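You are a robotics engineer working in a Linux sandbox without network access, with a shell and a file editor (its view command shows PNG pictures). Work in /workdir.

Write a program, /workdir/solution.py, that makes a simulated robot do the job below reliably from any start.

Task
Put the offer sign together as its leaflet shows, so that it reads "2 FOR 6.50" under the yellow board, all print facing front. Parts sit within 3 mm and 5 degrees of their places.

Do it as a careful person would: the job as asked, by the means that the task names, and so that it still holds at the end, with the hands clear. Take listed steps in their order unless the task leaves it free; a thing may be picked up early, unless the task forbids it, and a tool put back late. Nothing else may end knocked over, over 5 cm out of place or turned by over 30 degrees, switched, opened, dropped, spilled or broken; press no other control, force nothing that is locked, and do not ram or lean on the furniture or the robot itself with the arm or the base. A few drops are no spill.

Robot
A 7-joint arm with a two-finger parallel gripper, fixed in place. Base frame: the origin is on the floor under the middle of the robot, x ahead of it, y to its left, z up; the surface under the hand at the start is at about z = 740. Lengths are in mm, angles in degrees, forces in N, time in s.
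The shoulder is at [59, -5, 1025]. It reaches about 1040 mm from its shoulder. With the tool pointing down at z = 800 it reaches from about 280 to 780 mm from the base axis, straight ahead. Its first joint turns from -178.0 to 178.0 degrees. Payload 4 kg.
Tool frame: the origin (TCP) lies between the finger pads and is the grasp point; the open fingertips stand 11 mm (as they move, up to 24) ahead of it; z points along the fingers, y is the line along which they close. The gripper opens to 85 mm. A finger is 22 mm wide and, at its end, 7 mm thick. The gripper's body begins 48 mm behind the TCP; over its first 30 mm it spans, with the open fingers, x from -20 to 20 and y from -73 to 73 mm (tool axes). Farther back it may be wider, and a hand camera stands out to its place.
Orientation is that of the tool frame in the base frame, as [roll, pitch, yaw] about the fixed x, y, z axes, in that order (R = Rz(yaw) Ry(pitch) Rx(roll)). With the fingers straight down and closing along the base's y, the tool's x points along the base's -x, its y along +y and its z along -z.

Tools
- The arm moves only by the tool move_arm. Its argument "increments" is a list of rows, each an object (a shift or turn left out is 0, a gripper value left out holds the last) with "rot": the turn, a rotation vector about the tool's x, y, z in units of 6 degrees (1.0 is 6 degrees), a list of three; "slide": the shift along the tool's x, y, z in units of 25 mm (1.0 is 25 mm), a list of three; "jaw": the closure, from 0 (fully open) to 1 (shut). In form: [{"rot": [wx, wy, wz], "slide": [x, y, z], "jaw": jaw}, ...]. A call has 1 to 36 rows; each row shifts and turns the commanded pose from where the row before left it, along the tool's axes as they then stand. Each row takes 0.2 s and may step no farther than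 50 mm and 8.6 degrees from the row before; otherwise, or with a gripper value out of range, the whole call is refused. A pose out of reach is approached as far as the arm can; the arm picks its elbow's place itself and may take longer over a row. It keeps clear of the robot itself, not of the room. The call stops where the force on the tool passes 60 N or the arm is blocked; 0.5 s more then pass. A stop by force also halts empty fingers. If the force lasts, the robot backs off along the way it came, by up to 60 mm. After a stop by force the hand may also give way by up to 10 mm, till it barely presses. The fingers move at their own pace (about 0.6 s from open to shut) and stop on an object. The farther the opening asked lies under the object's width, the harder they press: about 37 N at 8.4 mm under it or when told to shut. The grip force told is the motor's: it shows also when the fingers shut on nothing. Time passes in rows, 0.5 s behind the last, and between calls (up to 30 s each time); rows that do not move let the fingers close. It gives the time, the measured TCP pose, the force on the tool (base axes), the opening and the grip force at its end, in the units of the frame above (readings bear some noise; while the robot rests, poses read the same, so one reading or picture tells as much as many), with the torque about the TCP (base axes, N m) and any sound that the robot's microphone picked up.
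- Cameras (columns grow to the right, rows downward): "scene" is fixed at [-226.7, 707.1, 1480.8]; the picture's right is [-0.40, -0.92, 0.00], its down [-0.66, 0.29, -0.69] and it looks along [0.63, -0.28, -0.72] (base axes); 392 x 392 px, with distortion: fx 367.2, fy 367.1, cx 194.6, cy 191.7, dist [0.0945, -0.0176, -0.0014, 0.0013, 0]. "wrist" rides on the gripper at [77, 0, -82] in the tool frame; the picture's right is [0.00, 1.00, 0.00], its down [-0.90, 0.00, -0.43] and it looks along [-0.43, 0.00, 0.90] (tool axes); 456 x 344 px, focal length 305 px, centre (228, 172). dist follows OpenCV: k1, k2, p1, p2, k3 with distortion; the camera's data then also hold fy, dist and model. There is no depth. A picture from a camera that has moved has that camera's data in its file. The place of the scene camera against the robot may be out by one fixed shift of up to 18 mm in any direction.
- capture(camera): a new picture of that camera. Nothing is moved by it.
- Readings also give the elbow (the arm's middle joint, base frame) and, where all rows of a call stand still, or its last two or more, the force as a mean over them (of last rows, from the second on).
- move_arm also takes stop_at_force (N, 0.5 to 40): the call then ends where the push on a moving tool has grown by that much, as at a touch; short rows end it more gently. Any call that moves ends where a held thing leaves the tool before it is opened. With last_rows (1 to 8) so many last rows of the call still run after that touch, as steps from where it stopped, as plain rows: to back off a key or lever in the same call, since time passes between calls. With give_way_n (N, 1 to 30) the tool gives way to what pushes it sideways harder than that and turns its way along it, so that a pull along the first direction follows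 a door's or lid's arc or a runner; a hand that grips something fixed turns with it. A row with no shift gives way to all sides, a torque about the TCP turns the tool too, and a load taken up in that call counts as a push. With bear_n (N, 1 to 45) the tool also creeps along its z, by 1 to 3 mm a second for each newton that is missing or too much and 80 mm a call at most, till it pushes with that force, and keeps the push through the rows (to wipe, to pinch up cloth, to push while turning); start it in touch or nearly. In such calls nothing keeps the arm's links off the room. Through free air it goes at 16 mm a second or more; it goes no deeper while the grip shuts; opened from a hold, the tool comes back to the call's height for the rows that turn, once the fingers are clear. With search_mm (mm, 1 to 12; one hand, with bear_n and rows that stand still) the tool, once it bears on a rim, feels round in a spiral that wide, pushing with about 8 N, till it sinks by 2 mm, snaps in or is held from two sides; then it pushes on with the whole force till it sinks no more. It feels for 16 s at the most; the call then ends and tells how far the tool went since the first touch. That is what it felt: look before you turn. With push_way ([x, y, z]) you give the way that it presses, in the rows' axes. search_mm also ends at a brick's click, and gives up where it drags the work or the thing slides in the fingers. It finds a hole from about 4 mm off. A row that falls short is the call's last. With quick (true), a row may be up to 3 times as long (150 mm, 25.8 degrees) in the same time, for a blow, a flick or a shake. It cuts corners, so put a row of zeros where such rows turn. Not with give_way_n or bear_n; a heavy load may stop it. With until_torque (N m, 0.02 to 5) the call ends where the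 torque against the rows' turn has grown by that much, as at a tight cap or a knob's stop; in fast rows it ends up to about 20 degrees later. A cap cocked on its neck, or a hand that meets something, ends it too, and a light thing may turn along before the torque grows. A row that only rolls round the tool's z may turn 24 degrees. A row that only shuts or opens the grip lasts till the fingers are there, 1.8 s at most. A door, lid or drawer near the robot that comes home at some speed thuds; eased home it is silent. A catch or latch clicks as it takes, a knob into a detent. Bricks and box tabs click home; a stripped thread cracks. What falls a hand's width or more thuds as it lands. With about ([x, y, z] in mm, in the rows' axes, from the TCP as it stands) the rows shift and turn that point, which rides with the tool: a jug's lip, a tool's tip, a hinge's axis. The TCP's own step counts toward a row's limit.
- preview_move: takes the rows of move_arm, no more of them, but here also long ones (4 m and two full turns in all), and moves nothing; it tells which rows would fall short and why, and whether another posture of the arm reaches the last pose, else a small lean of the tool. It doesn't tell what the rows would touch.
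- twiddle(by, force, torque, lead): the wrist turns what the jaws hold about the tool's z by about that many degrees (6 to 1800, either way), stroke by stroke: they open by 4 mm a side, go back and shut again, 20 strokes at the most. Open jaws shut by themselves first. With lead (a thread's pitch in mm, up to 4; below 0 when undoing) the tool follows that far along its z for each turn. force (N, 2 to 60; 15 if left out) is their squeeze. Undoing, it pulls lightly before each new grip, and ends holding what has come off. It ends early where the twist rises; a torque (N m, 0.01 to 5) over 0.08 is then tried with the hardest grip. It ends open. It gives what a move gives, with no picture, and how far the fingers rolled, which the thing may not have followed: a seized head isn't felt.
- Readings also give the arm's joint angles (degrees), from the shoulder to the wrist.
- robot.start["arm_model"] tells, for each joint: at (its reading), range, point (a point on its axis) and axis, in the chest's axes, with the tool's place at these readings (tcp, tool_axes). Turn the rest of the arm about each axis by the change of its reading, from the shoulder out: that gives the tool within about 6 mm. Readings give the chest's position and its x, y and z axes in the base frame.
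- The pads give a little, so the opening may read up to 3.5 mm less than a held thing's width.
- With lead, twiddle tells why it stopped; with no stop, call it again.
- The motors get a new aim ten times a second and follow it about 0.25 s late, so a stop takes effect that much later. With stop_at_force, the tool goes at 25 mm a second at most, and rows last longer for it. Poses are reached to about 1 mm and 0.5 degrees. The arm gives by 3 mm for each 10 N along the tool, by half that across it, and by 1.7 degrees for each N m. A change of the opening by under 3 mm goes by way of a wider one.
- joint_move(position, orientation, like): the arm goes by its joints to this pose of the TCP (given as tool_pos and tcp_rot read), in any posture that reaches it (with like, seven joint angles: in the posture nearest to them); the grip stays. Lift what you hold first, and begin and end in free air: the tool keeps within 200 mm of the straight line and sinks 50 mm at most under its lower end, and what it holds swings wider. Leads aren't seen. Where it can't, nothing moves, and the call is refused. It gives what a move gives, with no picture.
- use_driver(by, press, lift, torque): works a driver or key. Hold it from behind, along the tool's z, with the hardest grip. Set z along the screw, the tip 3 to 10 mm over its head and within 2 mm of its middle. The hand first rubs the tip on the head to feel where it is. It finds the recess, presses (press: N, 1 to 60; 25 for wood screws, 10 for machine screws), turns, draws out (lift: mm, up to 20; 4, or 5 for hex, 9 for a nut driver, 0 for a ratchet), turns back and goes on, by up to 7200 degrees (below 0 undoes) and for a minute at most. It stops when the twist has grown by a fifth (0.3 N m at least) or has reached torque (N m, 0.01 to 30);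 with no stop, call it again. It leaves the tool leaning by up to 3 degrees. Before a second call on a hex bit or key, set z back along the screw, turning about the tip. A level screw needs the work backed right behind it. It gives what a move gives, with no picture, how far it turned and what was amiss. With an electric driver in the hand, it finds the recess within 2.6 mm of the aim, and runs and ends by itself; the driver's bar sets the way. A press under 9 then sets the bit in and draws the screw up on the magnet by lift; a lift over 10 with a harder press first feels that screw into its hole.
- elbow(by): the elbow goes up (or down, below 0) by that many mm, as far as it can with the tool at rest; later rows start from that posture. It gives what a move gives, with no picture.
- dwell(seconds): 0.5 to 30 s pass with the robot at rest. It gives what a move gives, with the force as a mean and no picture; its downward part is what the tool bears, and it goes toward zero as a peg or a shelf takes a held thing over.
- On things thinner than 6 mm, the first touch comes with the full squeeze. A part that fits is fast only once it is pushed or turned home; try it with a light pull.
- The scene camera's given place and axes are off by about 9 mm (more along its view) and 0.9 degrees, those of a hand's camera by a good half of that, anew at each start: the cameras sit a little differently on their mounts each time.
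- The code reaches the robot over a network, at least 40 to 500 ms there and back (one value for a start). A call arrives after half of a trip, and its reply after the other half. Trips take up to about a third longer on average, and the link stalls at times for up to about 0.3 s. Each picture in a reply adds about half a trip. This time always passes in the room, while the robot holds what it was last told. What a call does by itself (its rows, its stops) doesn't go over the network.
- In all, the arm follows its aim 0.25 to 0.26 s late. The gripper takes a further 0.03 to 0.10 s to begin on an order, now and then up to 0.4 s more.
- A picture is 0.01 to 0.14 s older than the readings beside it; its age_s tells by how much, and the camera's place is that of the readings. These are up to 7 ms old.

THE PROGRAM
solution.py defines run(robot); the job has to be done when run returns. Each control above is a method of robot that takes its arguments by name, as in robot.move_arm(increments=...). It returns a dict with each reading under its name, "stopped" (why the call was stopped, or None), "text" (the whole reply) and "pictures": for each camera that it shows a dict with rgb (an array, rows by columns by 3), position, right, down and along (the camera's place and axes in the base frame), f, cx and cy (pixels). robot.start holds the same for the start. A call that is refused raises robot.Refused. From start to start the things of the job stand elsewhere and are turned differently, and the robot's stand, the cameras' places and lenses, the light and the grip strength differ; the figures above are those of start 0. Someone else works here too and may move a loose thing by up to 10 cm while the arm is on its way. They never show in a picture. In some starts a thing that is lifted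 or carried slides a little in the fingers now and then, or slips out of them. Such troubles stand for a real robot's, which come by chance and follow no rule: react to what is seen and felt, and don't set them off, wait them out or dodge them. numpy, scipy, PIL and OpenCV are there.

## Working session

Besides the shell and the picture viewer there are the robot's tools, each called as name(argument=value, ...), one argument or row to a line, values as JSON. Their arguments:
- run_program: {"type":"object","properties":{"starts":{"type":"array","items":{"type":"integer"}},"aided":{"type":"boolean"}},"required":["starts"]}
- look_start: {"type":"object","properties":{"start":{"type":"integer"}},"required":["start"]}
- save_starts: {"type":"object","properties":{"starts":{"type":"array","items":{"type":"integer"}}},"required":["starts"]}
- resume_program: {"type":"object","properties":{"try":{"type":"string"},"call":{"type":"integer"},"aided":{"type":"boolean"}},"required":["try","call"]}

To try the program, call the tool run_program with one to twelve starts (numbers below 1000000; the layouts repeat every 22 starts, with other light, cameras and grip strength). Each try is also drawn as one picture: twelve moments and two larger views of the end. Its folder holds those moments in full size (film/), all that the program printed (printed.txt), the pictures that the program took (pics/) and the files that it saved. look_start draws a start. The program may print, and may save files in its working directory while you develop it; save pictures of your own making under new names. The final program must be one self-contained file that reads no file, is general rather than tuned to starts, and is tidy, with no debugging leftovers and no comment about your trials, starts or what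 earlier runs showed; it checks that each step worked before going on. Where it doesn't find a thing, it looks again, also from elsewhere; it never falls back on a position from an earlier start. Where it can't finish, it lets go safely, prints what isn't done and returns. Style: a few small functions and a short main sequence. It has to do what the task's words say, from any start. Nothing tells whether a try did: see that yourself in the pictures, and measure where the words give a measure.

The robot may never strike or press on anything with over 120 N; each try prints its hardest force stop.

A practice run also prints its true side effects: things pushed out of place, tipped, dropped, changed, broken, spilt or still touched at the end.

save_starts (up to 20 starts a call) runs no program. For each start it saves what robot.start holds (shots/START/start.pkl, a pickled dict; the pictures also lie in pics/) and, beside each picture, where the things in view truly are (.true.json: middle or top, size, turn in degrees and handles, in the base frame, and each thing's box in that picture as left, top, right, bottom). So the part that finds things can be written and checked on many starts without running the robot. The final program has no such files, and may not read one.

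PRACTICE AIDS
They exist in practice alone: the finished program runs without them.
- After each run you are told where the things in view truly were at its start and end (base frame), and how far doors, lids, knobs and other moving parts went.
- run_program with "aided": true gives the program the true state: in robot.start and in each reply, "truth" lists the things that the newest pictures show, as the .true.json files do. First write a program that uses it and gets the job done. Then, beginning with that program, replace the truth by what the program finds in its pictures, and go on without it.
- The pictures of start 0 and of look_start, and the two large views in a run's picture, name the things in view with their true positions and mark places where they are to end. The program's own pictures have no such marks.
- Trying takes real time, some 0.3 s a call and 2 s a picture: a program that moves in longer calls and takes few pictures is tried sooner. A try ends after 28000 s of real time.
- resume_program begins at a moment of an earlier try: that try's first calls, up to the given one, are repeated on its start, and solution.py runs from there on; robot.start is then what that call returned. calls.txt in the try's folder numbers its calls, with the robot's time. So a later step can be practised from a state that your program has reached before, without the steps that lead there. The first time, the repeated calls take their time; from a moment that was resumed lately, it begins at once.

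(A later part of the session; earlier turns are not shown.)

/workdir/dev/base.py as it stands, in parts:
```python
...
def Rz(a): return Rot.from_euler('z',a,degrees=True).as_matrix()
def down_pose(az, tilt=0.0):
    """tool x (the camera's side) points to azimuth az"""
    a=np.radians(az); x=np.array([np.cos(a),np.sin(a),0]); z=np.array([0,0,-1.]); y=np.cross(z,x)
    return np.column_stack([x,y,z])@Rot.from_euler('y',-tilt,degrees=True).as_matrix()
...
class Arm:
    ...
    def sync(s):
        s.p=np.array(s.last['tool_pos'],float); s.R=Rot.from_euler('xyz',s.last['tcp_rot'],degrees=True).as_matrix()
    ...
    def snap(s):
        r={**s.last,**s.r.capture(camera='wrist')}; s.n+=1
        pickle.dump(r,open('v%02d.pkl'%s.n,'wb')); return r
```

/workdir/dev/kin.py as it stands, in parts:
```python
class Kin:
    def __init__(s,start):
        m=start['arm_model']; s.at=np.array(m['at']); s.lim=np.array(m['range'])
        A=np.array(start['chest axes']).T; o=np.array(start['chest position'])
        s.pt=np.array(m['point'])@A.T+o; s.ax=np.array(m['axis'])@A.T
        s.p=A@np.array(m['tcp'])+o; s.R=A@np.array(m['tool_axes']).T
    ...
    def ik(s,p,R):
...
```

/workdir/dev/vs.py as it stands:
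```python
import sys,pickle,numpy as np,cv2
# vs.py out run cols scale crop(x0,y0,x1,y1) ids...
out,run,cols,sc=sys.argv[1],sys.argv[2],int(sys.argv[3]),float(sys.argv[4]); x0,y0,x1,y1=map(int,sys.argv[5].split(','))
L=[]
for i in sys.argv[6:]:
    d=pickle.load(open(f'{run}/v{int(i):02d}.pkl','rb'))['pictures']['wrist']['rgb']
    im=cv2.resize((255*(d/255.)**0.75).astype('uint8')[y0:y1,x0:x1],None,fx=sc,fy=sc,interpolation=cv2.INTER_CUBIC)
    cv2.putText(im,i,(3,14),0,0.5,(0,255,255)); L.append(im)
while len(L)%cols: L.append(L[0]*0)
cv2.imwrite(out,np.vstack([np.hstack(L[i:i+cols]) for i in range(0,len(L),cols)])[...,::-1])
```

run_program(
  starts=[15],
  aided=true,
)

```text
start 15: the program ran to its end; ended at 117 s after 52 calls; force stops 0; side effects: none; picture: runs/009_start15/film.png
truly, at the start (base frame, mm): sign foot middle [257.0, 534.0, 771.0], turned 134.0 degrees; figure two block middle [374.0, 325.0, 765.0], turned 60.0 degrees; word block middle [432.0, 230.0, 765.0], turned 171.0 degrees; figure six block middle [349.0, 582.0, 765.0], turned -24.0 degrees; figure five block middle [229.0, 794.0, 765.0], turned 126.0 degrees; figure zero block middle [-2.0, 635.0, 765.0], turned 63.0 degrees; end piece middle [286.0, 673.0, 765.0], turned -174.0 degrees; grooved post middle [462.0, 492.0, 798.0], turned -160.0 degrees; grooved post middle [479.0, 443.0, 798.0], turned -160.0 degrees; offer board middle [393.0, 666.0, 785.0], turned -42.0 degrees; figure eight block middle [122.0, 536.0, 765.0], turned -50.0 degrees; figure three block middle [447.0, 387.0, 765.0], turned -40.0 degrees; post holder middle [470.0, 468.0, 755.0], turned -70.0 degrees
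truly, at the end (base frame, mm): sign foot middle [250.0, 484.0, 771.0], turned 133.0 degrees; figure two block middle [374.0, 325.0, 765.0], turned 60.0 degrees; word block middle [432.0, 230.0, 765.0], turned 171.0 degrees; figure six block middle [349.0, 582.0, 765.0], turned -24.0 degrees; figure five block middle [229.0, 794.0, 765.0], turned 126.0 degrees; figure zero block middle [-2.0, 635.0, 765.0], turned 63.0 degrees; end piece middle [286.0, 673.0, 765.0], turned -174.0 degrees; grooved post middle [232.0, 606.0, 747.0], turned -159.0 degrees; grooved post middle [479.0, 443.0, 798.0], turned -160.0 degrees; offer board middle [393.0, 666.0, 785.0], turned -42.0 degrees; figure three block middle [447.0, 387.0, 765.0], turned -40.0 degrees; post holder middle [470.0, 468.0, 755.0], turned -70.0 degrees; card holder middle [393.0, 666.0, 751.0], turned -42.0 degrees; figure eight block middle [122.0, 536.0, 765.0], turned -50.0 degrees; pen carton middle [523.0, 205.0, 749.0], turned 44.0 degrees; index tab carton middle [636.0, 311.0, 749.0], turned 49.0 degrees
force': 27.2}
go [462. 492. 963.] err [-0.3  0.3  0.6] [-0.1 -0.1  0.2] F [0.3, 0.3, -0.9] w 13.8 26.9 j7 147.2
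unreachable [130. 700. 960.]
unreachable [130. 700. 900.]
STOP stopped in row 30: the force on the tool changed by as much as was asked; the commanded pose now lies on the row's line, as far along as the tool got
go [130. 700. 790.] err [ 86.6 -53.1  48.2] [-0.2 -0.1  0.2] F [0.2, -0.5, 1.5] w 13.8 26.2 j7 121.3
{'stopped': "stopped in row 30: the force on the tool changed by as much as was asked; the commanded pose now lies on the row's line, as far along as the tool got", 'clock': 54.9, 'tool_pos': [216.6, 646.9, 838.2], 'ft_force': [0.2, -0.5, 1.5], 'ft_torque': [-0.02, -0.05, 0.0], 'gripper_width': 13.8, 'grasp_force': 26.2, 'stopped in row 30': "the force on the tool changed by as much as was asked; the commanded pose now lies on the row's line, as far along as the tool got"}
go [216.6 646.9 838.2] err [-0.3 -0.9 -2.1] [0.3 0.2 0. ] F [0.7, 0.3, 0.6] w 85.2 0.0 j7 121.3
{'stopped': None, 'clock': 58.0, 'tool_pos': [216.3, 646.0, 836.1], 'ft_force': [0.7, 0.3, 0.6], 'mean force': [-0.06, -0.1, 0.26], 'ft_torque': [-0.01, 0.02, -0.02], 'gripper_width': 85.2, 'grasp_force': 0.0}
go [130. 700. 900.] err [-0.9  0.3 -2.1] [0.3 0.2 0. ] F [-0.4, 0.3, -0.1] w 85.2 0.1 j7 114.8
go [122.2 694.3 903. ] err [-0.4 -0.6 -2.2] [ 0.1 -0.  -0.1] F [0.2, -0.6, -0.4] w 85.2 0.1 j7 99.3
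{'name': 'grooved post', 'centre': [216.0, 647.0, 792.0], 'size': [14.0, 14.0, 105.0], 'yaw': -160.0, 'tilt': 0, 'foot_top_z': [740.0, 845.0]}
go [210.1 613.8 835.1] err [ 2.1 -1.3 -2.1] [-0.1 -0.2 -0.2] F [0.0, 0.6, 0.3] w 85.2 0.0 j7 49.4
{'stopped': None, 'clock': 95.6, 'tool_pos': [340.7, 446.8, 794.6], 'ft_force': [0.2, -0.4, -0.7], 'mean force': [-0.16, 0.04, 0.16], 'ft_torque': [0.0, -0.01, 0.01], 'gripper_width': 0.0, 'grasp_force': 19.4}
{'stopped': None, 'clock': 102.3, 'tool_pos': [341.5, 446.7, 814.5], 'ft_force': [0.2, 0.6, -0.1], 'mean force': [-0.06, 0.13, -0.11], 'ft_torque': [-0.02, -0.02, 0.0], 'gripper_width': 0.0, 'grasp_force': 19.5}
{'name': 'sign foot', 'centre': [250.0, 484.0, 771.0], 'size': [278.0, 72.0, 62.0], 'yaw': 133.0, 'tilt': 0, 'foot_top_z': [740.0, 802.0]}
{'stopped': None, 'clock': 112.9, 'tool_pos': [341.9, 447.0, 944.7], 'ft_force': [-0.2, 0.2, -0.3], 'mean force': [0.06, 0.11, -0.07], 'ft_torque': [0.0, 0.02, -0.01], 'gripper_width': 59.8, 'grasp_force': 0.1}
unreachable [-106.742  638.23  1112.114]
unreachable [-106.742  638.23  1112.114]
```

```bash
cd /workdir; R=$(ls -d runs/*start15 | tail -1); python3 dev/vs.py pics/a.png $R 4 1.6 88,40,368,330 2 3 4 5 6 7 11 12 14 16 17 18
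```

```text
(no output)
```

View /workdir/pics/a.png

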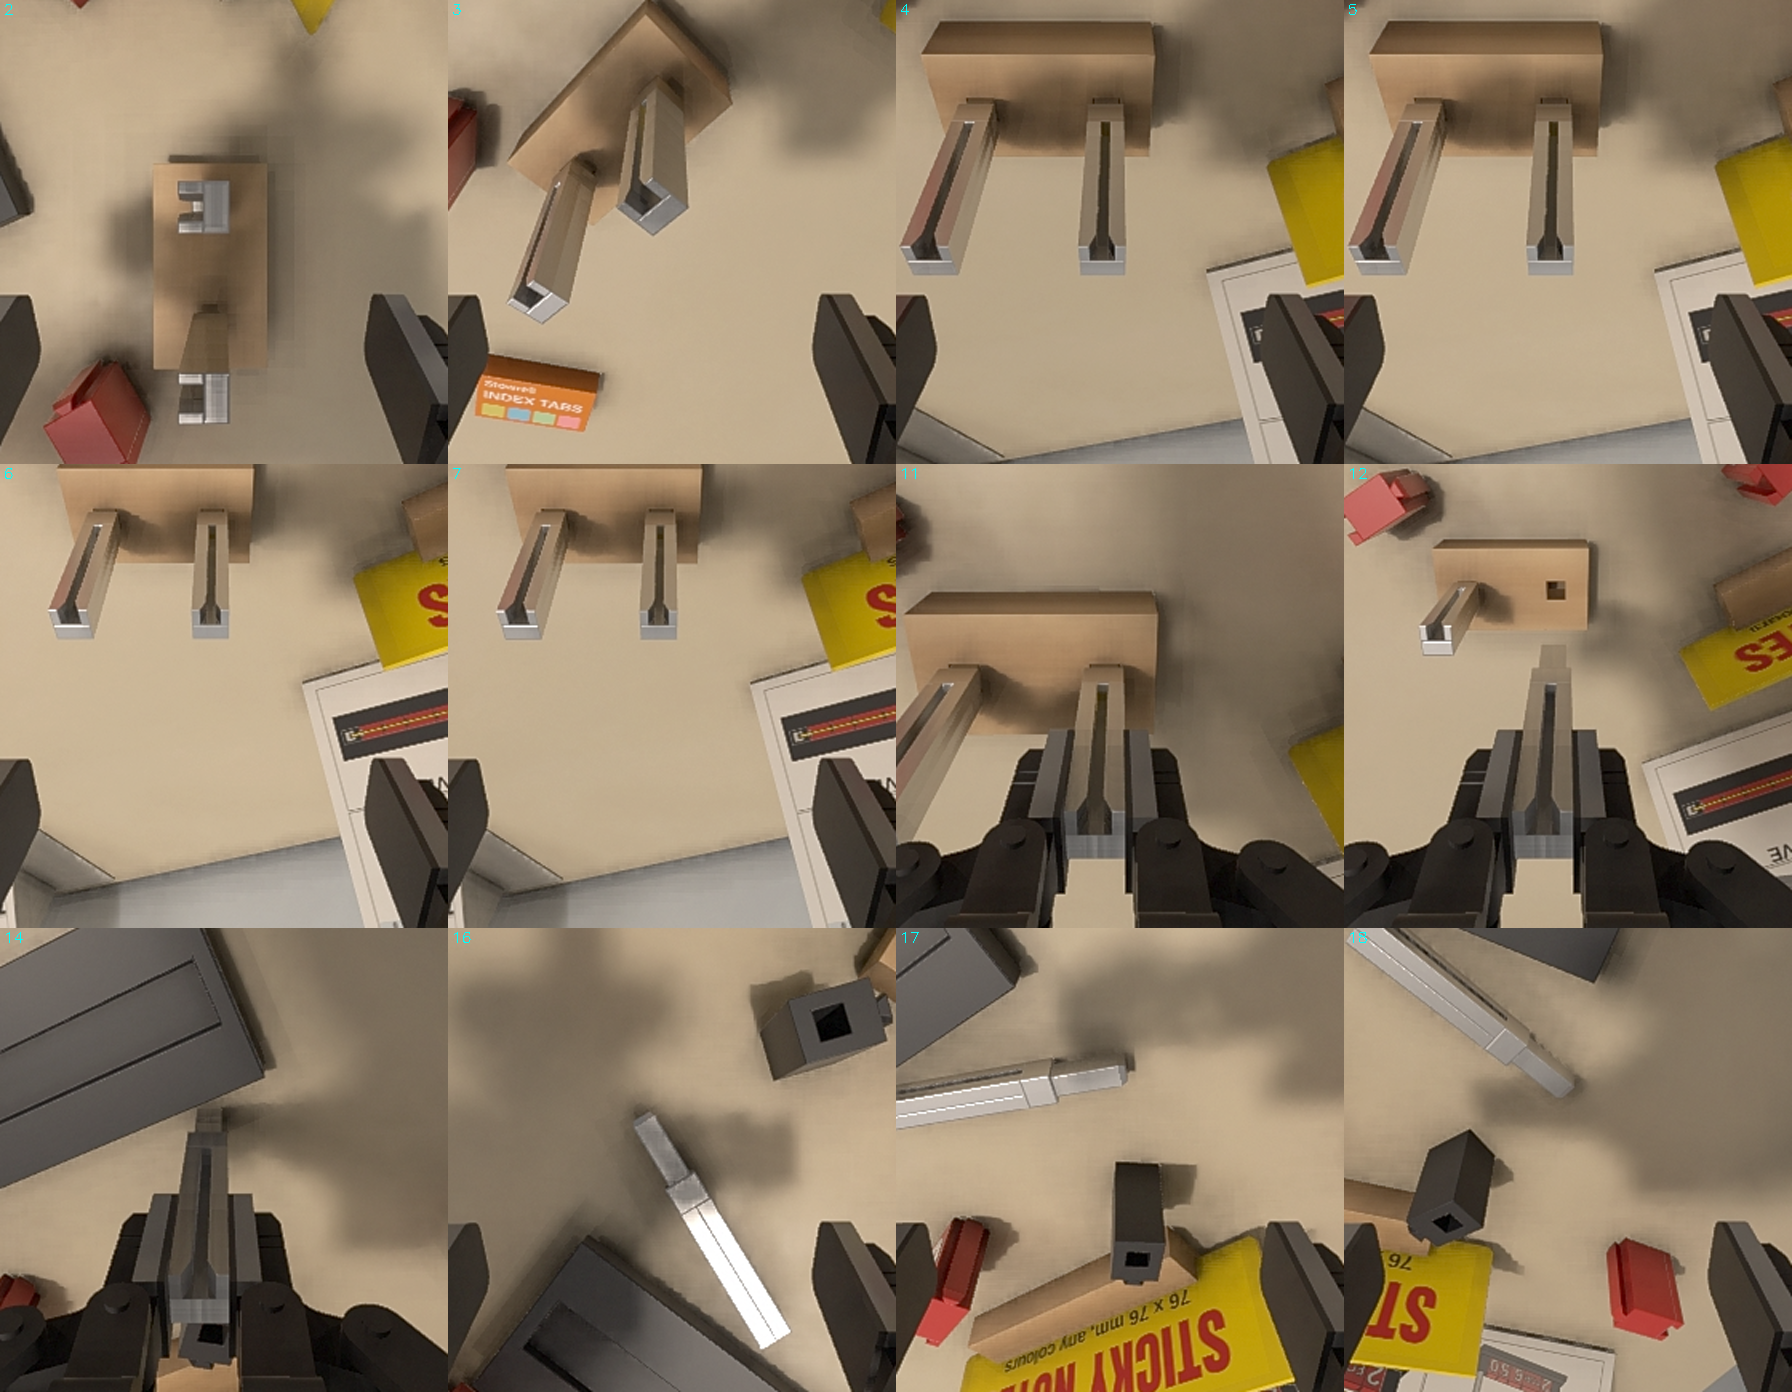

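```bash
cd /workdir; cat > dev/vis0.py <<'EOF'
import numpy as np, cv2, pickle
from numpy.linalg import inv, norm
from scipy.spatial.transform import Rotation as Rot
from scipy.optimize import least_squares

def pose(p=(0,0,0), rot=(0,0,0)):
    T=np.eye(4); T[:3,:3]=Rot.from_rotvec(rot,degrees=True).as_matrix(); T[:3,3]=p; return T
def apply(T,pts): return np.asarray(pts,float)@T[:3,:3].T+T[:3,3]
MOUNT=np.eye(4); MOUNT[:3]=np.array([[0,1,0],[-0.9026,0,-0.4305],[-0.4305,0,0.9026],[77,0,-81.6]]).T
def prism(q,z0,z1,top=None):
    return np.array([[x,y,z0] for x,y in q]+[[x,y,z1] for x,y in (top or q)],float)
def rect(x0,x1,y0,y1): return [(x0,y0),(x1,y0),(x1,y1),(x0,y1)]
def box(x0,x1,y0,y1,z0,z1): return prism(rect(x0,x1,y0,y1),z0,z1)
def both(s): return [s,s*[1,-1,1]]
FACES=np.array([(0,1,2,3),(4,5,6,7),(0,1,5,4),(1,2,6,5),(2,3,7,6),(3,0,4,7)])
def planes(solids):
    c=solids[:,FACES]; n=np.cross(c[:,:,2]-c[:,:,0],c[:,:,3]-c[:,:,1]); mid=c.mean(2)
    n*=(np.sign(((mid-solids.mean(1)[:,None])*n).sum(-1))/norm(n,axis=-1))[...,None]
    return n,(n*mid).sum(-1)
def outside(pts,solids):
    n,d=planes(solids); return (np.einsum('pk,sfk->psf',pts,n)-d).max(2).min(1)
class Shape:
    def __init__(s,solids,step=2.5):
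        s.solids=np.array(solids); rows=[]
        for v,n in zip(s.solids,planes(s.solids)[0]):
            for i in range(6):
                for j in range(i):
                    e=sorted(set(FACES[i])&set(FACES[j]))
                    if e:
                        a,b=v[e]; L=norm(b-a); k=int(L/step+0.437)
                        rows+=[(a+(b-a)*(m+.5)/k,(b-a)/L,n[i],n[j]) for m in range(k)]
        r=np.array(rows); p,_,n1,n2=r.transpose(1,0,2)
        keep=(outside(p+.1*n1-.05*n2,s.solids)>0)&(outside(p+.1*n2-.05*n1,s.solids)>0)
        s.pts,s.dirs,s.n1,s.n2=r[keep].transpose(1,0,2)
def hidden(pts,eye,solids):
    n,d=planes(solids); a=np.einsum('pk,sfk->psf',pts,n)-d+0.05; b=n@eye-d+0.05
    t=a/np.where(abs(a-b)<1e-9,1e-9,a-b)
    enter=np.where(a>0,np.where(b>0,2,t),0).max(2); leave=np.where((b>0)&(a<=0),t,1).min(2)
    return (enter<leave).any(1)
def hand(w):
    h=w/2; tip=24-57+np.sqrt(57**2-(h-6)**2)
    return np.array(both(box(-12,12,h-.5,h+8.5,tip-40,tip+1))+both(prism(rect(-20,20,h,h+36),-48,tip-16,rect(-15,15,h+4,h+20))))
class View:
    fix=np.eye(4)
    def __init__(s,r):
        c=r['pictures']['wrist']; s.rgb=c['rgb']; s.f,s.c=c['f'],np.array([c['cx'],c['cy']])-.5
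        s.given=np.eye(4); s.given[:3,:3]=Rot.from_matrix(np.column_stack([c['right'],c['down'],c['along']])).as_matrix(); s.given[:3,3]=c['position']
        s.tool=s.given@inv(MOUNT); s.hand=apply(s.tool,hand(r['gripper_width']))
        s.img=cv2.GaussianBlur(s.rgb.astype(np.float32),(0,0),0.6); s.r=r; s.k1=0
        s.read=pose(r['tool_pos']); s.read[:3,:3]=Rot.from_euler('xyz',r['tcp_rot'],degrees=True).as_matrix()
    @property
    def cam(s): return s.given@View.fix
    def project(s,pts,cam=None):
        q=apply(inv(s.cam if cam is None else cam),pts); u=q[...,:2]/np.maximum(q[...,2:],1)
        return s.f*u*(1+s.k1*(u**2).sum(-1,keepdims=True))+s.c
    def sample(s,img,uv): 
        uv=uv.astype(np.float32); return cv2.remap(img,uv[...,0],uv[...,1],cv2.INTER_LINEAR,borderMode=cv2.BORDER_REPLICATE)
    def edges(s,shape,T,others=()):
        P=apply(T,shape.pts); uv=s.project(P); t=s.project(apply(T,shape.pts+shape.dirs))-uv
        L=norm(t,axis=1); dist=norm(P-s.cam[:3,3],axis=1)
        ok=(uv>4).all(1)&(uv<np.array(s.rgb.shape[1::-1])-5).all(1)&(L*dist>0.2*s.f)
        ok[ok]=~hidden(P[ok],s.cam[:3,3],np.concatenate([apply(T,shape.solids),s.hand,*others]))
        t=t[ok]/L[ok,None]
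        return np.flatnonzero(ok),uv[ok],t[:,::-1]*[-1,1]
    def match(s,shape,T,reach,others=()):
        idx,uv,n=s.edges(shape,T,others)
        if len(idx)==0: return idx,n,np.zeros(0),np.zeros(0),np.zeros(0)
        off=np.arange(-reach-1.5,reach+1.6,.5); t=n[:,::-1]*[-1,1]
        prof=sum(s.sample(s.img,(uv+k*t)[:,None]+off[:,None]*n[:,None]) for k in (-1.5,-.5,.5,1.5))/4
        g=norm(prof[:,4:]+prof[:,3:-1]-prof[:,1:-3]-prof[:,:-4],axis=2)/3; off=off[3:-3]
        l,m,r=g[:,:-2],g[:,1:-1],g[:,2:]
        sc=np.where((m>=l)&(m>r),m/(m+15),0)*np.exp(-(off/reach)**2)
        k=sc.argmax(1); i=np.arange(len(k)); l,m,r=l[i,k],m[i,k],r[i,k]
        d=off[k]+.25*(r-l)/np.maximum(2*m-l-r,1e-3)*(sc[i,k]>0)
        w=(sc[i,k]>0)*m**2/(m**2+5**2)
        return idx,n,(uv*n).sum(1)+d,w,d
def draw(v,items,sc=3):
    im=cv2.resize((255*(v.rgb/255.)**.7).astype('uint8'),None,fx=sc,fy=sc,interpolation=cv2.INTER_CUBIC)
    for shape,T in items:
        oth=[apply(T2,s2.solids) for s2,T2 in items if T2 is not T]
        idx,uv,n=v.edges(shape,T,oth); _,_,_,w,d=v.match(shape,T,2,oth)
        for p,ww,dd in zip(uv,w,d):
            cv2.circle(im,tuple(np.round(((p+.5)*sc-.5)*16).astype(int).tolist()),16,(0,255,0) if ww>.4 and abs(dd)<.7 else (0,0,255),-1,cv2.LINE_AA,4)
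    return im
EOF
cat > dev/geo.py <<'EOF'
import sys; sys.path.insert(0,'dev')
from vis0 import *
G=dict(hw=11,H=50,tl=5,tw=5.6,tr=3.2,gd=5.6,gm=3.9,gb=6.2,word=58,end=28,es=16,sh=5.3,fl=139,fw=36,ft=12,cw=12,ce=132,t0=-131,t1=-103,ts=-119,th=62,tz=45,two=34)
def tongue(g): return [prism([(-g['tl'],-g['tw']),(0,-g['tr']),(0,g['tr']),(-g['tl'],g['tw'])],50-g['tz'],g['tz'])]
def lips(g,x,z0,z1): return both(prism([(x-g['gd'],g['gb']),(x,g['gm']),(x,g['hw']),(x-g['gd'],g['hw'])],z0,z1))
def socket(g,x0,x1,c,z0,z1):
    h,w=g['sh'],g['hw']; return [box(x0,c-h,-w,w,z0,z1),box(c+h,x1,-w,w,z0,z1)]+both(box(c-h,c+h,h,w,z0,z1))
def shapes(g):
    w,H=g['hw'],g['H']
    blk=lambda L:Shape([box(0,L-g['gd'],-w,w,0,H)]+tongue(g)+lips(g,L,0,H))
    return {'word block':blk(g['word']),'figure two block':blk(g['two']),'figure three block':blk(g['two']),
     'end piece':Shape(socket(g,0,g['end'],g['es'],0,H)+tongue(g)),
     'sign foot':Shape([box(-g['fl'],g['fl'],-g['fw'],g['fw'],0,8),box(g['ce'],g['fl'],-g['cw'],g['cw'],8,g['ft']),box(-g['fl'],-g['ce'],-g['cw'],g['cw'],8,g['ft'])]+both(box(-g['fl'],g['fl'],g['cw'],g['fw'],8,g['ft']))+socket(g,g['t0'],g['t1']-g['gd'],g['ts'],8,g['th'])+lips(g,g['t1'],8,g['th']))}
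V=[View(pickle.load(open(f'runs/006_start9/v{i:02d}.pkl','rb'))) for i in range(1,14)]
D=np.array([np.r_[v.tool[:3,3]-v.read[:3,3],Rot.from_matrix(v.tool[:3,:3]@v.read[:3,:3].T).as_rotvec(degrees=True)] for v in V]); print('tool from cam - reading',D.mean(0).round(2),D.std(0).round(2))
if len(sys.argv)>1:
    for v in V: v.given=v.read@MOUNT
T={'word block':pose([489,122,740],[0,0,94])@pose([-26.5,0,0]),'figure two block':pose([363,270,740],[0,0,57])@pose([-14.5,0,0]),'figure three block':pose([518,245,740],[0,0,-40])@pose([-14.5,0,0]),'end piece':pose([259,414,740],[0,0,-112])@pose([-11.5,0,0]),'sign foot':pose([394,401,740],[0,0,-44])}
names=list(T); keys=list(G)
for it,reach in enumerate([12,8,5,3,3,3,2,2,2,2]):
    S=shapes(G); free=it>=4
    dS={n:[] for n in names}
    for k in keys:
        S2=shapes({**G,k:G[k]+1e-4}) if free else S
        for n in names: dS[n].append((S2[n].pts-S[n].pts)/1e-4)
    dS={n:np.array(dS[n]) for n in names}
    M=[(v,n,v.match(S[n],T[n],reach,[apply(T[o],S[o].solids) for o in names if o!=n])) for v in V for n in names]
    M=[(v,n,(m[0],m[1],m[2],m[3]*(S[n].pts[m[0],2]>.1),m[4])) for v,n,m in M if len(m[0])]; f0=V[0].f; k0=V[0].k1
    def res(x,parts=False):
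        out=[]; E=View.fix@pose(x[:3],x[3:6])
        for v,n,(idx,nn,tg,w,d) in M:
            j=9+3*names.index(n); TT=T[n]@pose([x[j],x[j+1],x[6]],[0,0,x[j+2]]); v.f=f0+x[7]*free; v.k1=k0+x[8]*free/100
            p=S[n].pts[idx]+np.tensordot(x[9+3*len(names):],dS[n][:,idx],1)
            out.append(w*((v.project(apply(TT,p),v.given@E)*nn).sum(1)-tg))
        return out if parts else np.concatenate(out+[x*0.05])
    x=least_squares(res,np.zeros(9+3*len(names)+len(keys)),loss='cauchy',f_scale=reach/6,max_nfev=15).x
    r=res(x,True)
    View.fix=View.fix@pose(x[:3],x[3:6])
    for i,n in enumerate(names): j=9+3*i; T[n]=T[n]@pose([x[j],x[j+1],x[6]],[0,0,x[j+2]])
    for k,d in zip(keys,x[9+3*len(names):]): G[k]+=d
print('med',np.round([np.median(abs(a)) for a in r],2))
print('fix',View.fix[:3,3].round(2),Rot.from_matrix(View.fix[:3,:3]).as_rotvec(degrees=True).round(2),'f',V[0].f,V[0].k1)
print({k:round(float(v),2) for k,v in G.items()})
for n in names: print(n,T[n][:3,3].round(2),np.degrees(np.arctan2(T[n][1,0],T[n][0,0])).round(2))
S=shapes(G)
L=[draw(V[i],[(S[n],T[n]) for n in names])[200:800,400:1000] for i in (2,5,8,9,10,12)]
cv2.imwrite('pics/a.png',np.vstack([np.hstack(L[:3]),np.hstack(L[3:])])[...,::-1])
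EOF
time python3 dev/geo.py r; python3 dev/geo.py
```

```text
tool from cam - reading [-0.19  0.04  0.09 -0.1  -0.07  0.  ] [0.11 0.13 0.18 0.04 0.03 0.02]
med [0.06 0.11 0.11 0.17 0.02 0.32 0.15 0.19 0.19 0.16 0.2  0.17 0.2  0.23
 0.25 0.32 0.16 0.   0.2  0.31 0.05 0.22 0.38 0.14 0.01 0.25 0.   0.29
 0.22 0.12 0.18 0.   0.21 0.15]
fix [-1.44  3.09  9.83] [ 0.24 -0.33  0.05] f 305.93984117529374 -0.004175776140021091
{'hw': 10.95, 'H': 50.14, 'tl': 5.26, 'tw': 5.47, 'tr': 3.7, 'gd': 5.45, 'gm': 3.9, 'gb': 6.43, 'word': 57.66, 'end': 27.3, 'es': 15.75, 'sh': 5.33, 'fl': 138.74, 'fw': 35.84, 'ft': 17.01, 'cw': 12.12, 'ce': 130.63, 't0': -130.75, 't1': -102.82, 'ts': -118.84, 'th': 62.08, 'tz': 45.84, 'two': 33.87}
word block [490.46  96.23 739.48] 94.04
figure two block [354.55 253.09 739.48] 53.74
figure three block [506.88 254.61 739.48] -40.06
end piece [262.78 424.69 739.48] -111.77
sign foot [394.04 401.47 739.48] -43.62
tool from cam - reading [-0.19  0.04  0.09 -0.1  -0.07  0.  ] [0.11 0.13 0.18 0.04 0.03 0.02]
med [0.06 0.15 0.11 0.17 0.02 0.32 0.13 0.37 0.21 0.16 0.2  0.24 0.23 0.17
 0.24 0.21 0.21 0.   0.13 0.08 0.18 0.09 0.19 0.23 0.   0.2  0.19 0.65
 0.14 0.   0.19 0.12]
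fix [-1.66  3.24  9.7 ] [ 0.26 -0.26  0.06] f 305.04148133061767 -0.0017704814943035586
{'hw': 10.96, 'H': 50.03, 'tl': 5.23, 'tw': 5.46, 'tr': 3.91, 'gd': 5.52, 'gm': 3.91, 'gb': 6.53, 'word': 57.78, 'end': 27.49, 'es': 15.77, 'sh': 5.35, 'fl': 138.75, 'fw': 35.9, 'ft': 16.86, 'cw': 12.12, 'ce': 130.51, 't0': -130.99, 't1': -103.02, 'ts': -119.07, 'th': 62.0, 'tz': 45.94, 'two': 33.83}
word block [490.51  95.99 740.01] 94.14
figure two block [354.56 253.19 740.01] 53.65
figure three block [506.85 254.49 740.01] -40.3
end piece [262.73 424.54 740.01] -111.91
sign foot [394.07 401.33 740.01] -43.61
real	0m18.024s
user	0m27.214s
sys	0m0.280s
```

View /workdir/pics/a.png

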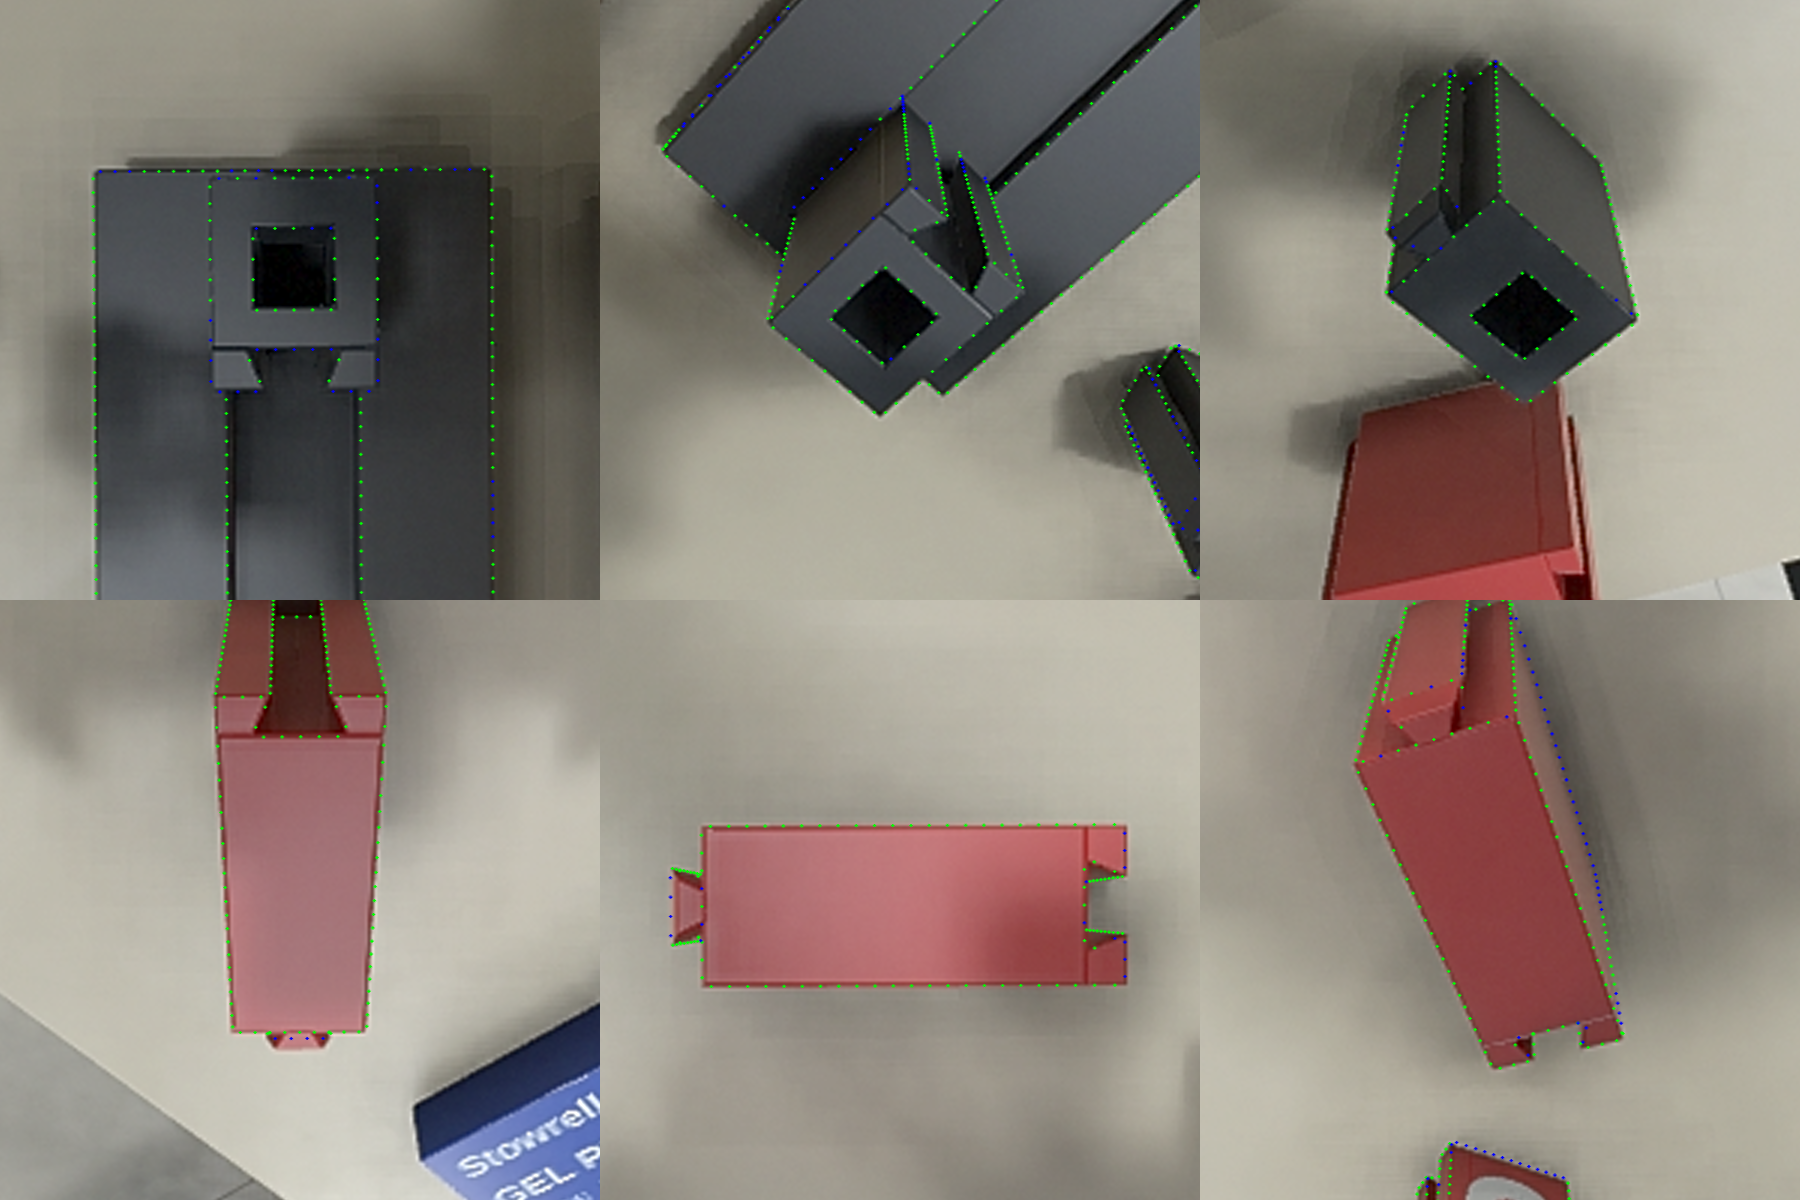

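```bash
cd /workdir; python3 -c "
import json,pickle,numpy as np
for x in json.load(open('shots/20/pics/000_scene.true.json'))['things']:
    if 'holder' in x['name'] or 'leaf' in x['name']: print(x)
o=[]
for s in range(22):
    c=pickle.load(open(f'shots/{s}/start.pkl','rb'))['pictures']['scene']; p=c['position']+c['along']*(740-c['position'][2])/c['along'][2]
    b=np.degrees(np.arctan2(p[1],p[0]-60))
    L=[x['centre'] for x in json.load(open(f'shots/{s}/pics/000_scene.true.json'))['things'][:10]]; L=np.array(L)-[60,0,0]
    a=np.degrees(np.arctan2(L[:,1],L[:,0]))-b; r=np.hypot(L[:,0],L[:,1])
    print(s,'b%d foot%+d span %d..%d r %d..%d'%(b,a[0],a.min(),a.max(),r.min(),r.max()),end=' | ')
"
cat > dev/geo2.py <<'EOF'
import sys; sys.path.insert(0,'dev')
from vis0 import *
G=dict(hw=7,top=80,gx=1,gw=2,mw=4.2,mz=72,g0=10,pw=5,sz=31,hl=45,hh=22,hz=30)
def shapes(g):
    w=g['hw']; z=g['sz']
    post=[box(-w,g['gx'],-w,w,g['g0'],g['top']),box(-w,w,-w,w,0,g['g0']),box(-g['pw'],g['pw'],-g['pw'],g['pw'],-25,0)]+both(box(g['gx'],w,g['gw'],w,g['g0'],g['mz']))+both(prism(rect(g['gx'],w,g['gw'],w),g['mz'],g['top'],rect(g['gx'],w,g['mw'],w)))
    P=Shape([s+[0,0,z] for s in post],1.5)
    return {'p1':P,'p2':P,'h':Shape([box(-g['hl'],g['hl'],-g['hh'],g['hh'],0,g['hz'])])}
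V=[View(pickle.load(open(f'runs/009_start15/v{i:02d}.pkl','rb'))) for i in (1,2,3,4,6,9,10)]
T={'p1':pose([461.6,492.2,740],[0,0,-160]),'p2':pose([479,443,740],[0,0,-160]),'h':pose([470.3,467.6,740],[0,0,-70])}
EOF
sed -n '/^names=/,$p' dev/geo.py | sed 's/x\[6\]/0/g; s/\*free//g; s/\[200:800,400:1000\] for i in (2,5,8,9,10,12)/[150:750,400:1000] for i in (1,2,3)/; s/np.vstack(\[np.hstack(L\[:3\]),np.hstack(L\[3:\])\])/np.hstack(L)/' >> dev/geo2.py; python3 dev/geo2.py
```

```text
{'name': 'card holder', 'centre': [389.0, 488.0, 751.0], 'size': [160.0, 60.0, 22.0], 'yaw': -52.0, 'tilt': 0, 'foot_top_z': [740.0, 762.0], 'box': [144, 172, 200, 215]}
{'name': 'post holder', 'centre': [487.0, 306.0, 755.0], 'size': [90.0, 50.0, 30.0], 'yaw': -17.0, 'tilt': 0, 'foot_top_z': [740.0, 770.0], 'box': [222, 144, 244, 174]}
{'name': 'sign leaflet', 'centre': [442.0, 690.0, 873.0], 'size': [420.0, 193.0, 265.0], 'yaw': -51.0, 'tilt': 0, 'foot_top_z': [740.0, 1005.0], 'box': [-9, 51, 173, 255]}
0 b49 foot+10 span -26..36 r 363..707 | 1 b81 foot-14 span -45..10 r 341..703 | 2 b61 foot+7 span -26..36 r 422..725 | 3 b59 foot-9 span -29..18 r 480..733 | 4 b78 foot-15 span -41..4 r 396..817 | 5 b73 foot-1 span -47..2 r 400..748 | 6 b74 foot-13 span -43..4 r 354..808 | 7 b50 foot+8 span -24..37 r 443..744 | 8 b59 foot-9 span -48..23 r 299..682 | 9 b38 foot+12 span -22..47 r 405..701 | 10 b46 foot+18 span -18..35 r 395..799 | 11 b84 foot-12 span -38..7 r 387..726 | 12 b66 foot-1 span -30..24 r 464..720 | 13 b61 foot+9 span -26..28 r 363..831 | 14 b63 foot+8 span -25..29 r 429..834 | 15 b62 foot+6 span -31..32 r 437..811 | 16 b-65 foot-2 span -38..25 r 497..738 | 17 b54 foot+4 span -12..40 r 374..765 | 18 b80 foot-15 span -39..15 r 380..788 | 19 b69 foot-12 span -39..16 r 356..733 | 20 b51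 foot+13 span -32..38 r 328..679 | 21 b83 foot-19 span -42..6 r 454..785 | med [0.4  0.18 0.09 0.27 0.26 0.13 0.17 0.11 0.08 0.2  0.08 0.08 0.34 0.08
 0.07 0.37 0.14 0.08 0.21 0.12 0.08]
fix [ 5.3   0.43 -9.55] [-0.02  0.28 -0.09] f 305.9492669519448 -0.010683303600842048
{'hw': 7.04, 'top': 78.84, 'gx': 0.13, 'gw': 1.9, 'mw': 3.92, 'mz': 74.18, 'g0': 8.0, 'pw': 5.0, 'sz': 31.81, 'hl': 45.1, 'hh': 22.49, 'hz': 29.08}
p1 [460.07 493.88 740.  ] 171.71
p2 [479.9  443.83 740.  ] -159.86
h [468.54 467.43 740.  ] -69.83
```

View /workdir/pics/a.png

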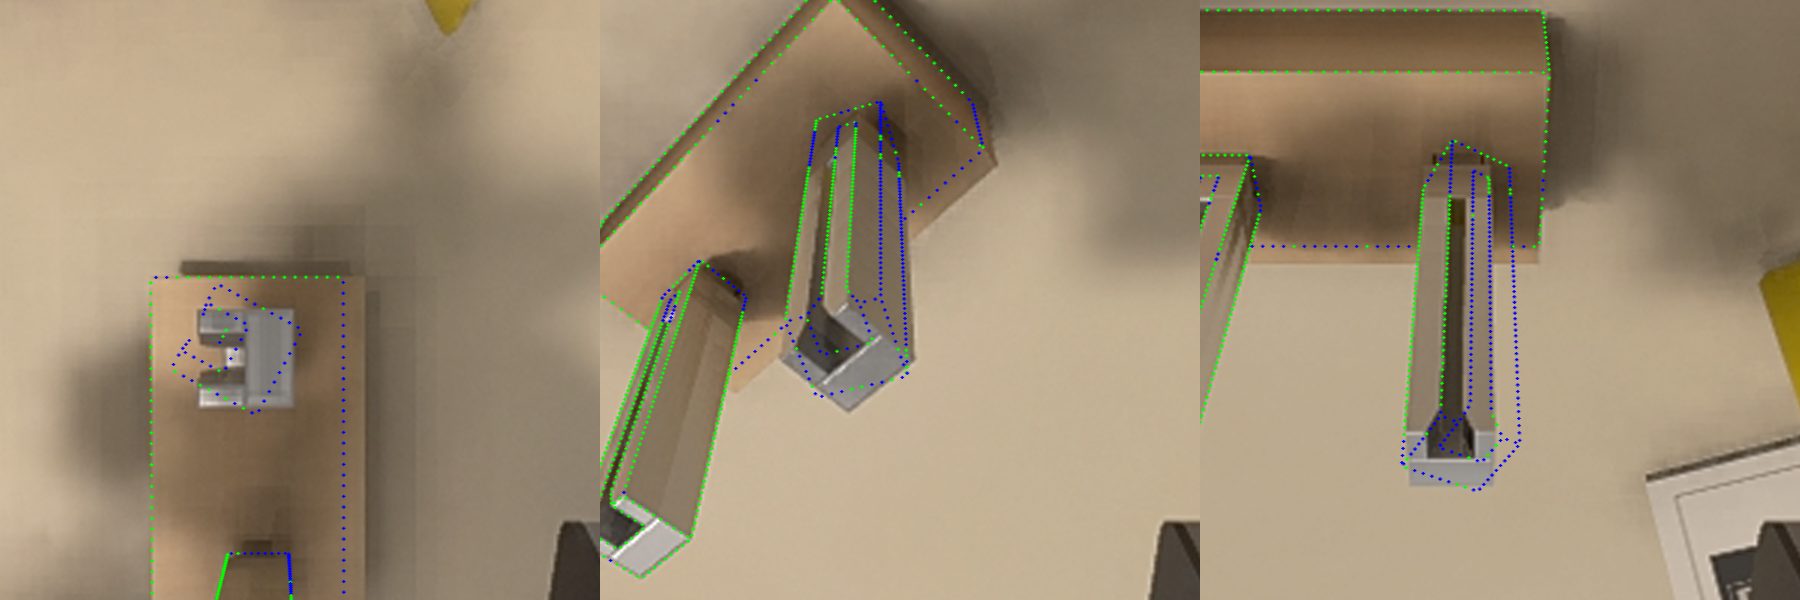

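```bash
cd /workdir; sed -i 's/hh=22/hh=25/; s/gx=1,/gx=0.1,/; s/mz=72,g0=10/mz=74,g0=8/; s/^T={/View.fix=pose([5.3,0.4,-9.5],[0,.28,0])\nT={/; s/\[12,8,5,3,3,3,2,2,2,2\]/[5,4,3,3,3,3,2,2,2,2]/' dev/geo2.py; cat >> dev/geo2.py <<'EOF'
# rectified pictures of the lying post
L=[]
for i in (16,17,18):
    v=View(pickle.load(open(f'runs/009_start15/v{i:02d}.pkl','rb')))
    t=[t for t in v.r['truth'] if t['name']=='grooved post'][0]
    if i==16: print(t)
    X,Y=np.meshgrid(np.arange(-70,70,.1),np.arange(-12,12,.1))
    P=apply(pose([232,606,753],[0,0,t['yaw']-90]),np.dstack([X,Y,0*X]))
    im=v.sample(v.rgb,v.project(P)); im[:8,::50]=0; im[:16,::100]=0; L.append(im)
cv2.imwrite('pics/b.png',np.vstack(L)[...,::-1])
EOF
python3 dev/geo2.py
```

```text
med [0.22 0.17 0.06 0.43 0.32 0.11 0.09 0.12 0.1  0.1  0.07 0.1  0.11 0.08
 0.09 0.14 0.13 0.08 0.11 0.11 0.06]
fix [ 4.86  0.71 -8.55] [ 0.03  0.39 -0.03] f 304.39833940034697 -0.003097250350903669
{'hw': 7.0, 'top': 78.49, 'gx': 0.08, 'gw': 1.8, 'mw': 3.85, 'mz': 73.49, 'g0': 3.6, 'pw': 5.0, 'sz': 32.32, 'hl': 44.95, 'hh': 24.99, 'hz': 29.53}
p1 [461.75 492.83 740.  ] -159.98
p2 [479.74 443.9  740.  ] -159.91
h [470.81 468.41 740.  ] -69.84
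{'name': 'grooved post', 'centre': [232.0, 606.0, 747.0], 'size': [14.0, 14.0, 105.0], 'yaw': -159.0, 'tilt': 90, 'foot_top_z': [740.0, 754.0]}
```

View /workdir/pics/b.png

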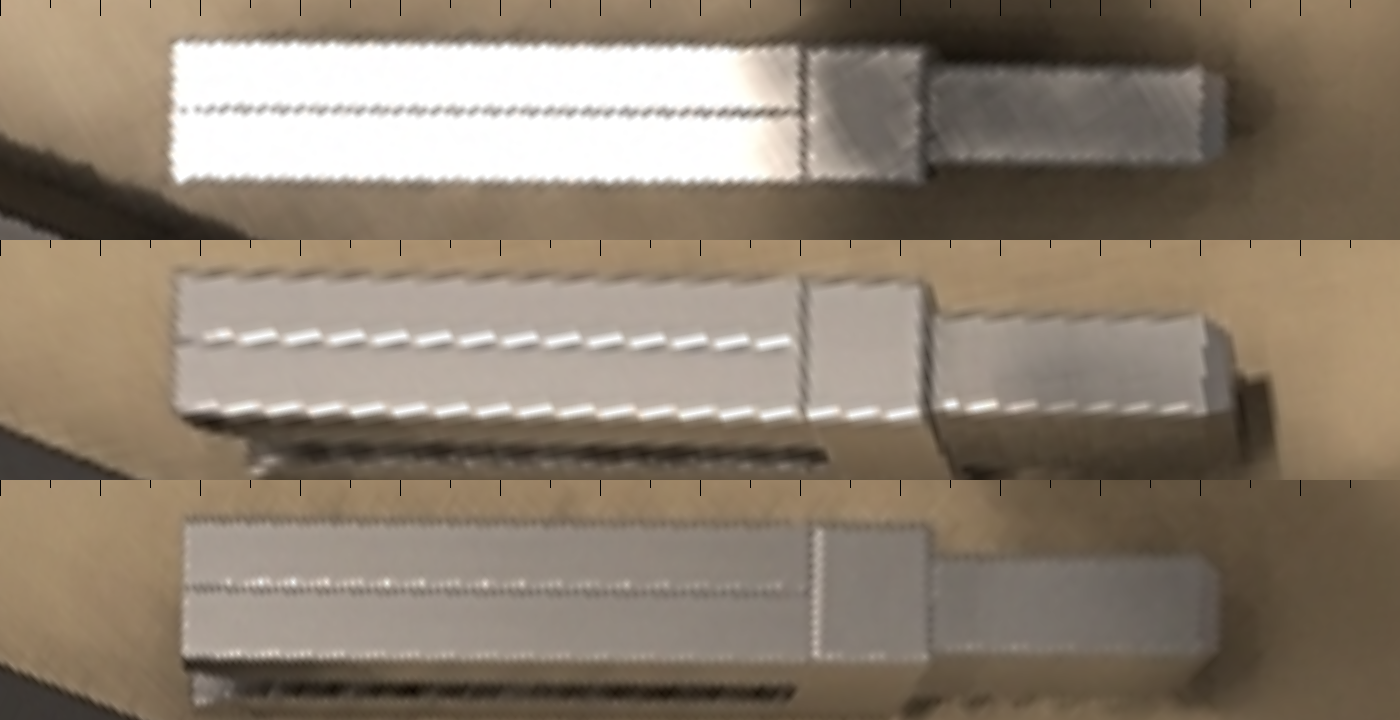

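```bash
cd /workdir; cat dev/base.py dev/kin.py > solution.py; cat >> solution.py <<'EOF'
def run(robot):
    a=Arm(robot)
    c=robot.start['pictures']['scene']; p=c['position']+c['along']*(740-c['position'][2])/c['along'][2]
    b0=np.degrees(np.arctan2(p[1],p[0]-60))
    for d in (0,-33,33):
        b=b0+d; R=down_pose(b,-33); cam=np.array([60,0,1280])+Rz(b)@[500,0,0]; p=cam-R@[77,0,-82]
        q=a.K.ik(p,R)
        a.last=robot.joint_move(position=p.tolist(),orientation=Rot.from_matrix(R).as_euler('xyz',degrees=True).tolist(),like=q.tolist()); a.sync()
        a.snap()
EOF
```

```text
(no output)
```

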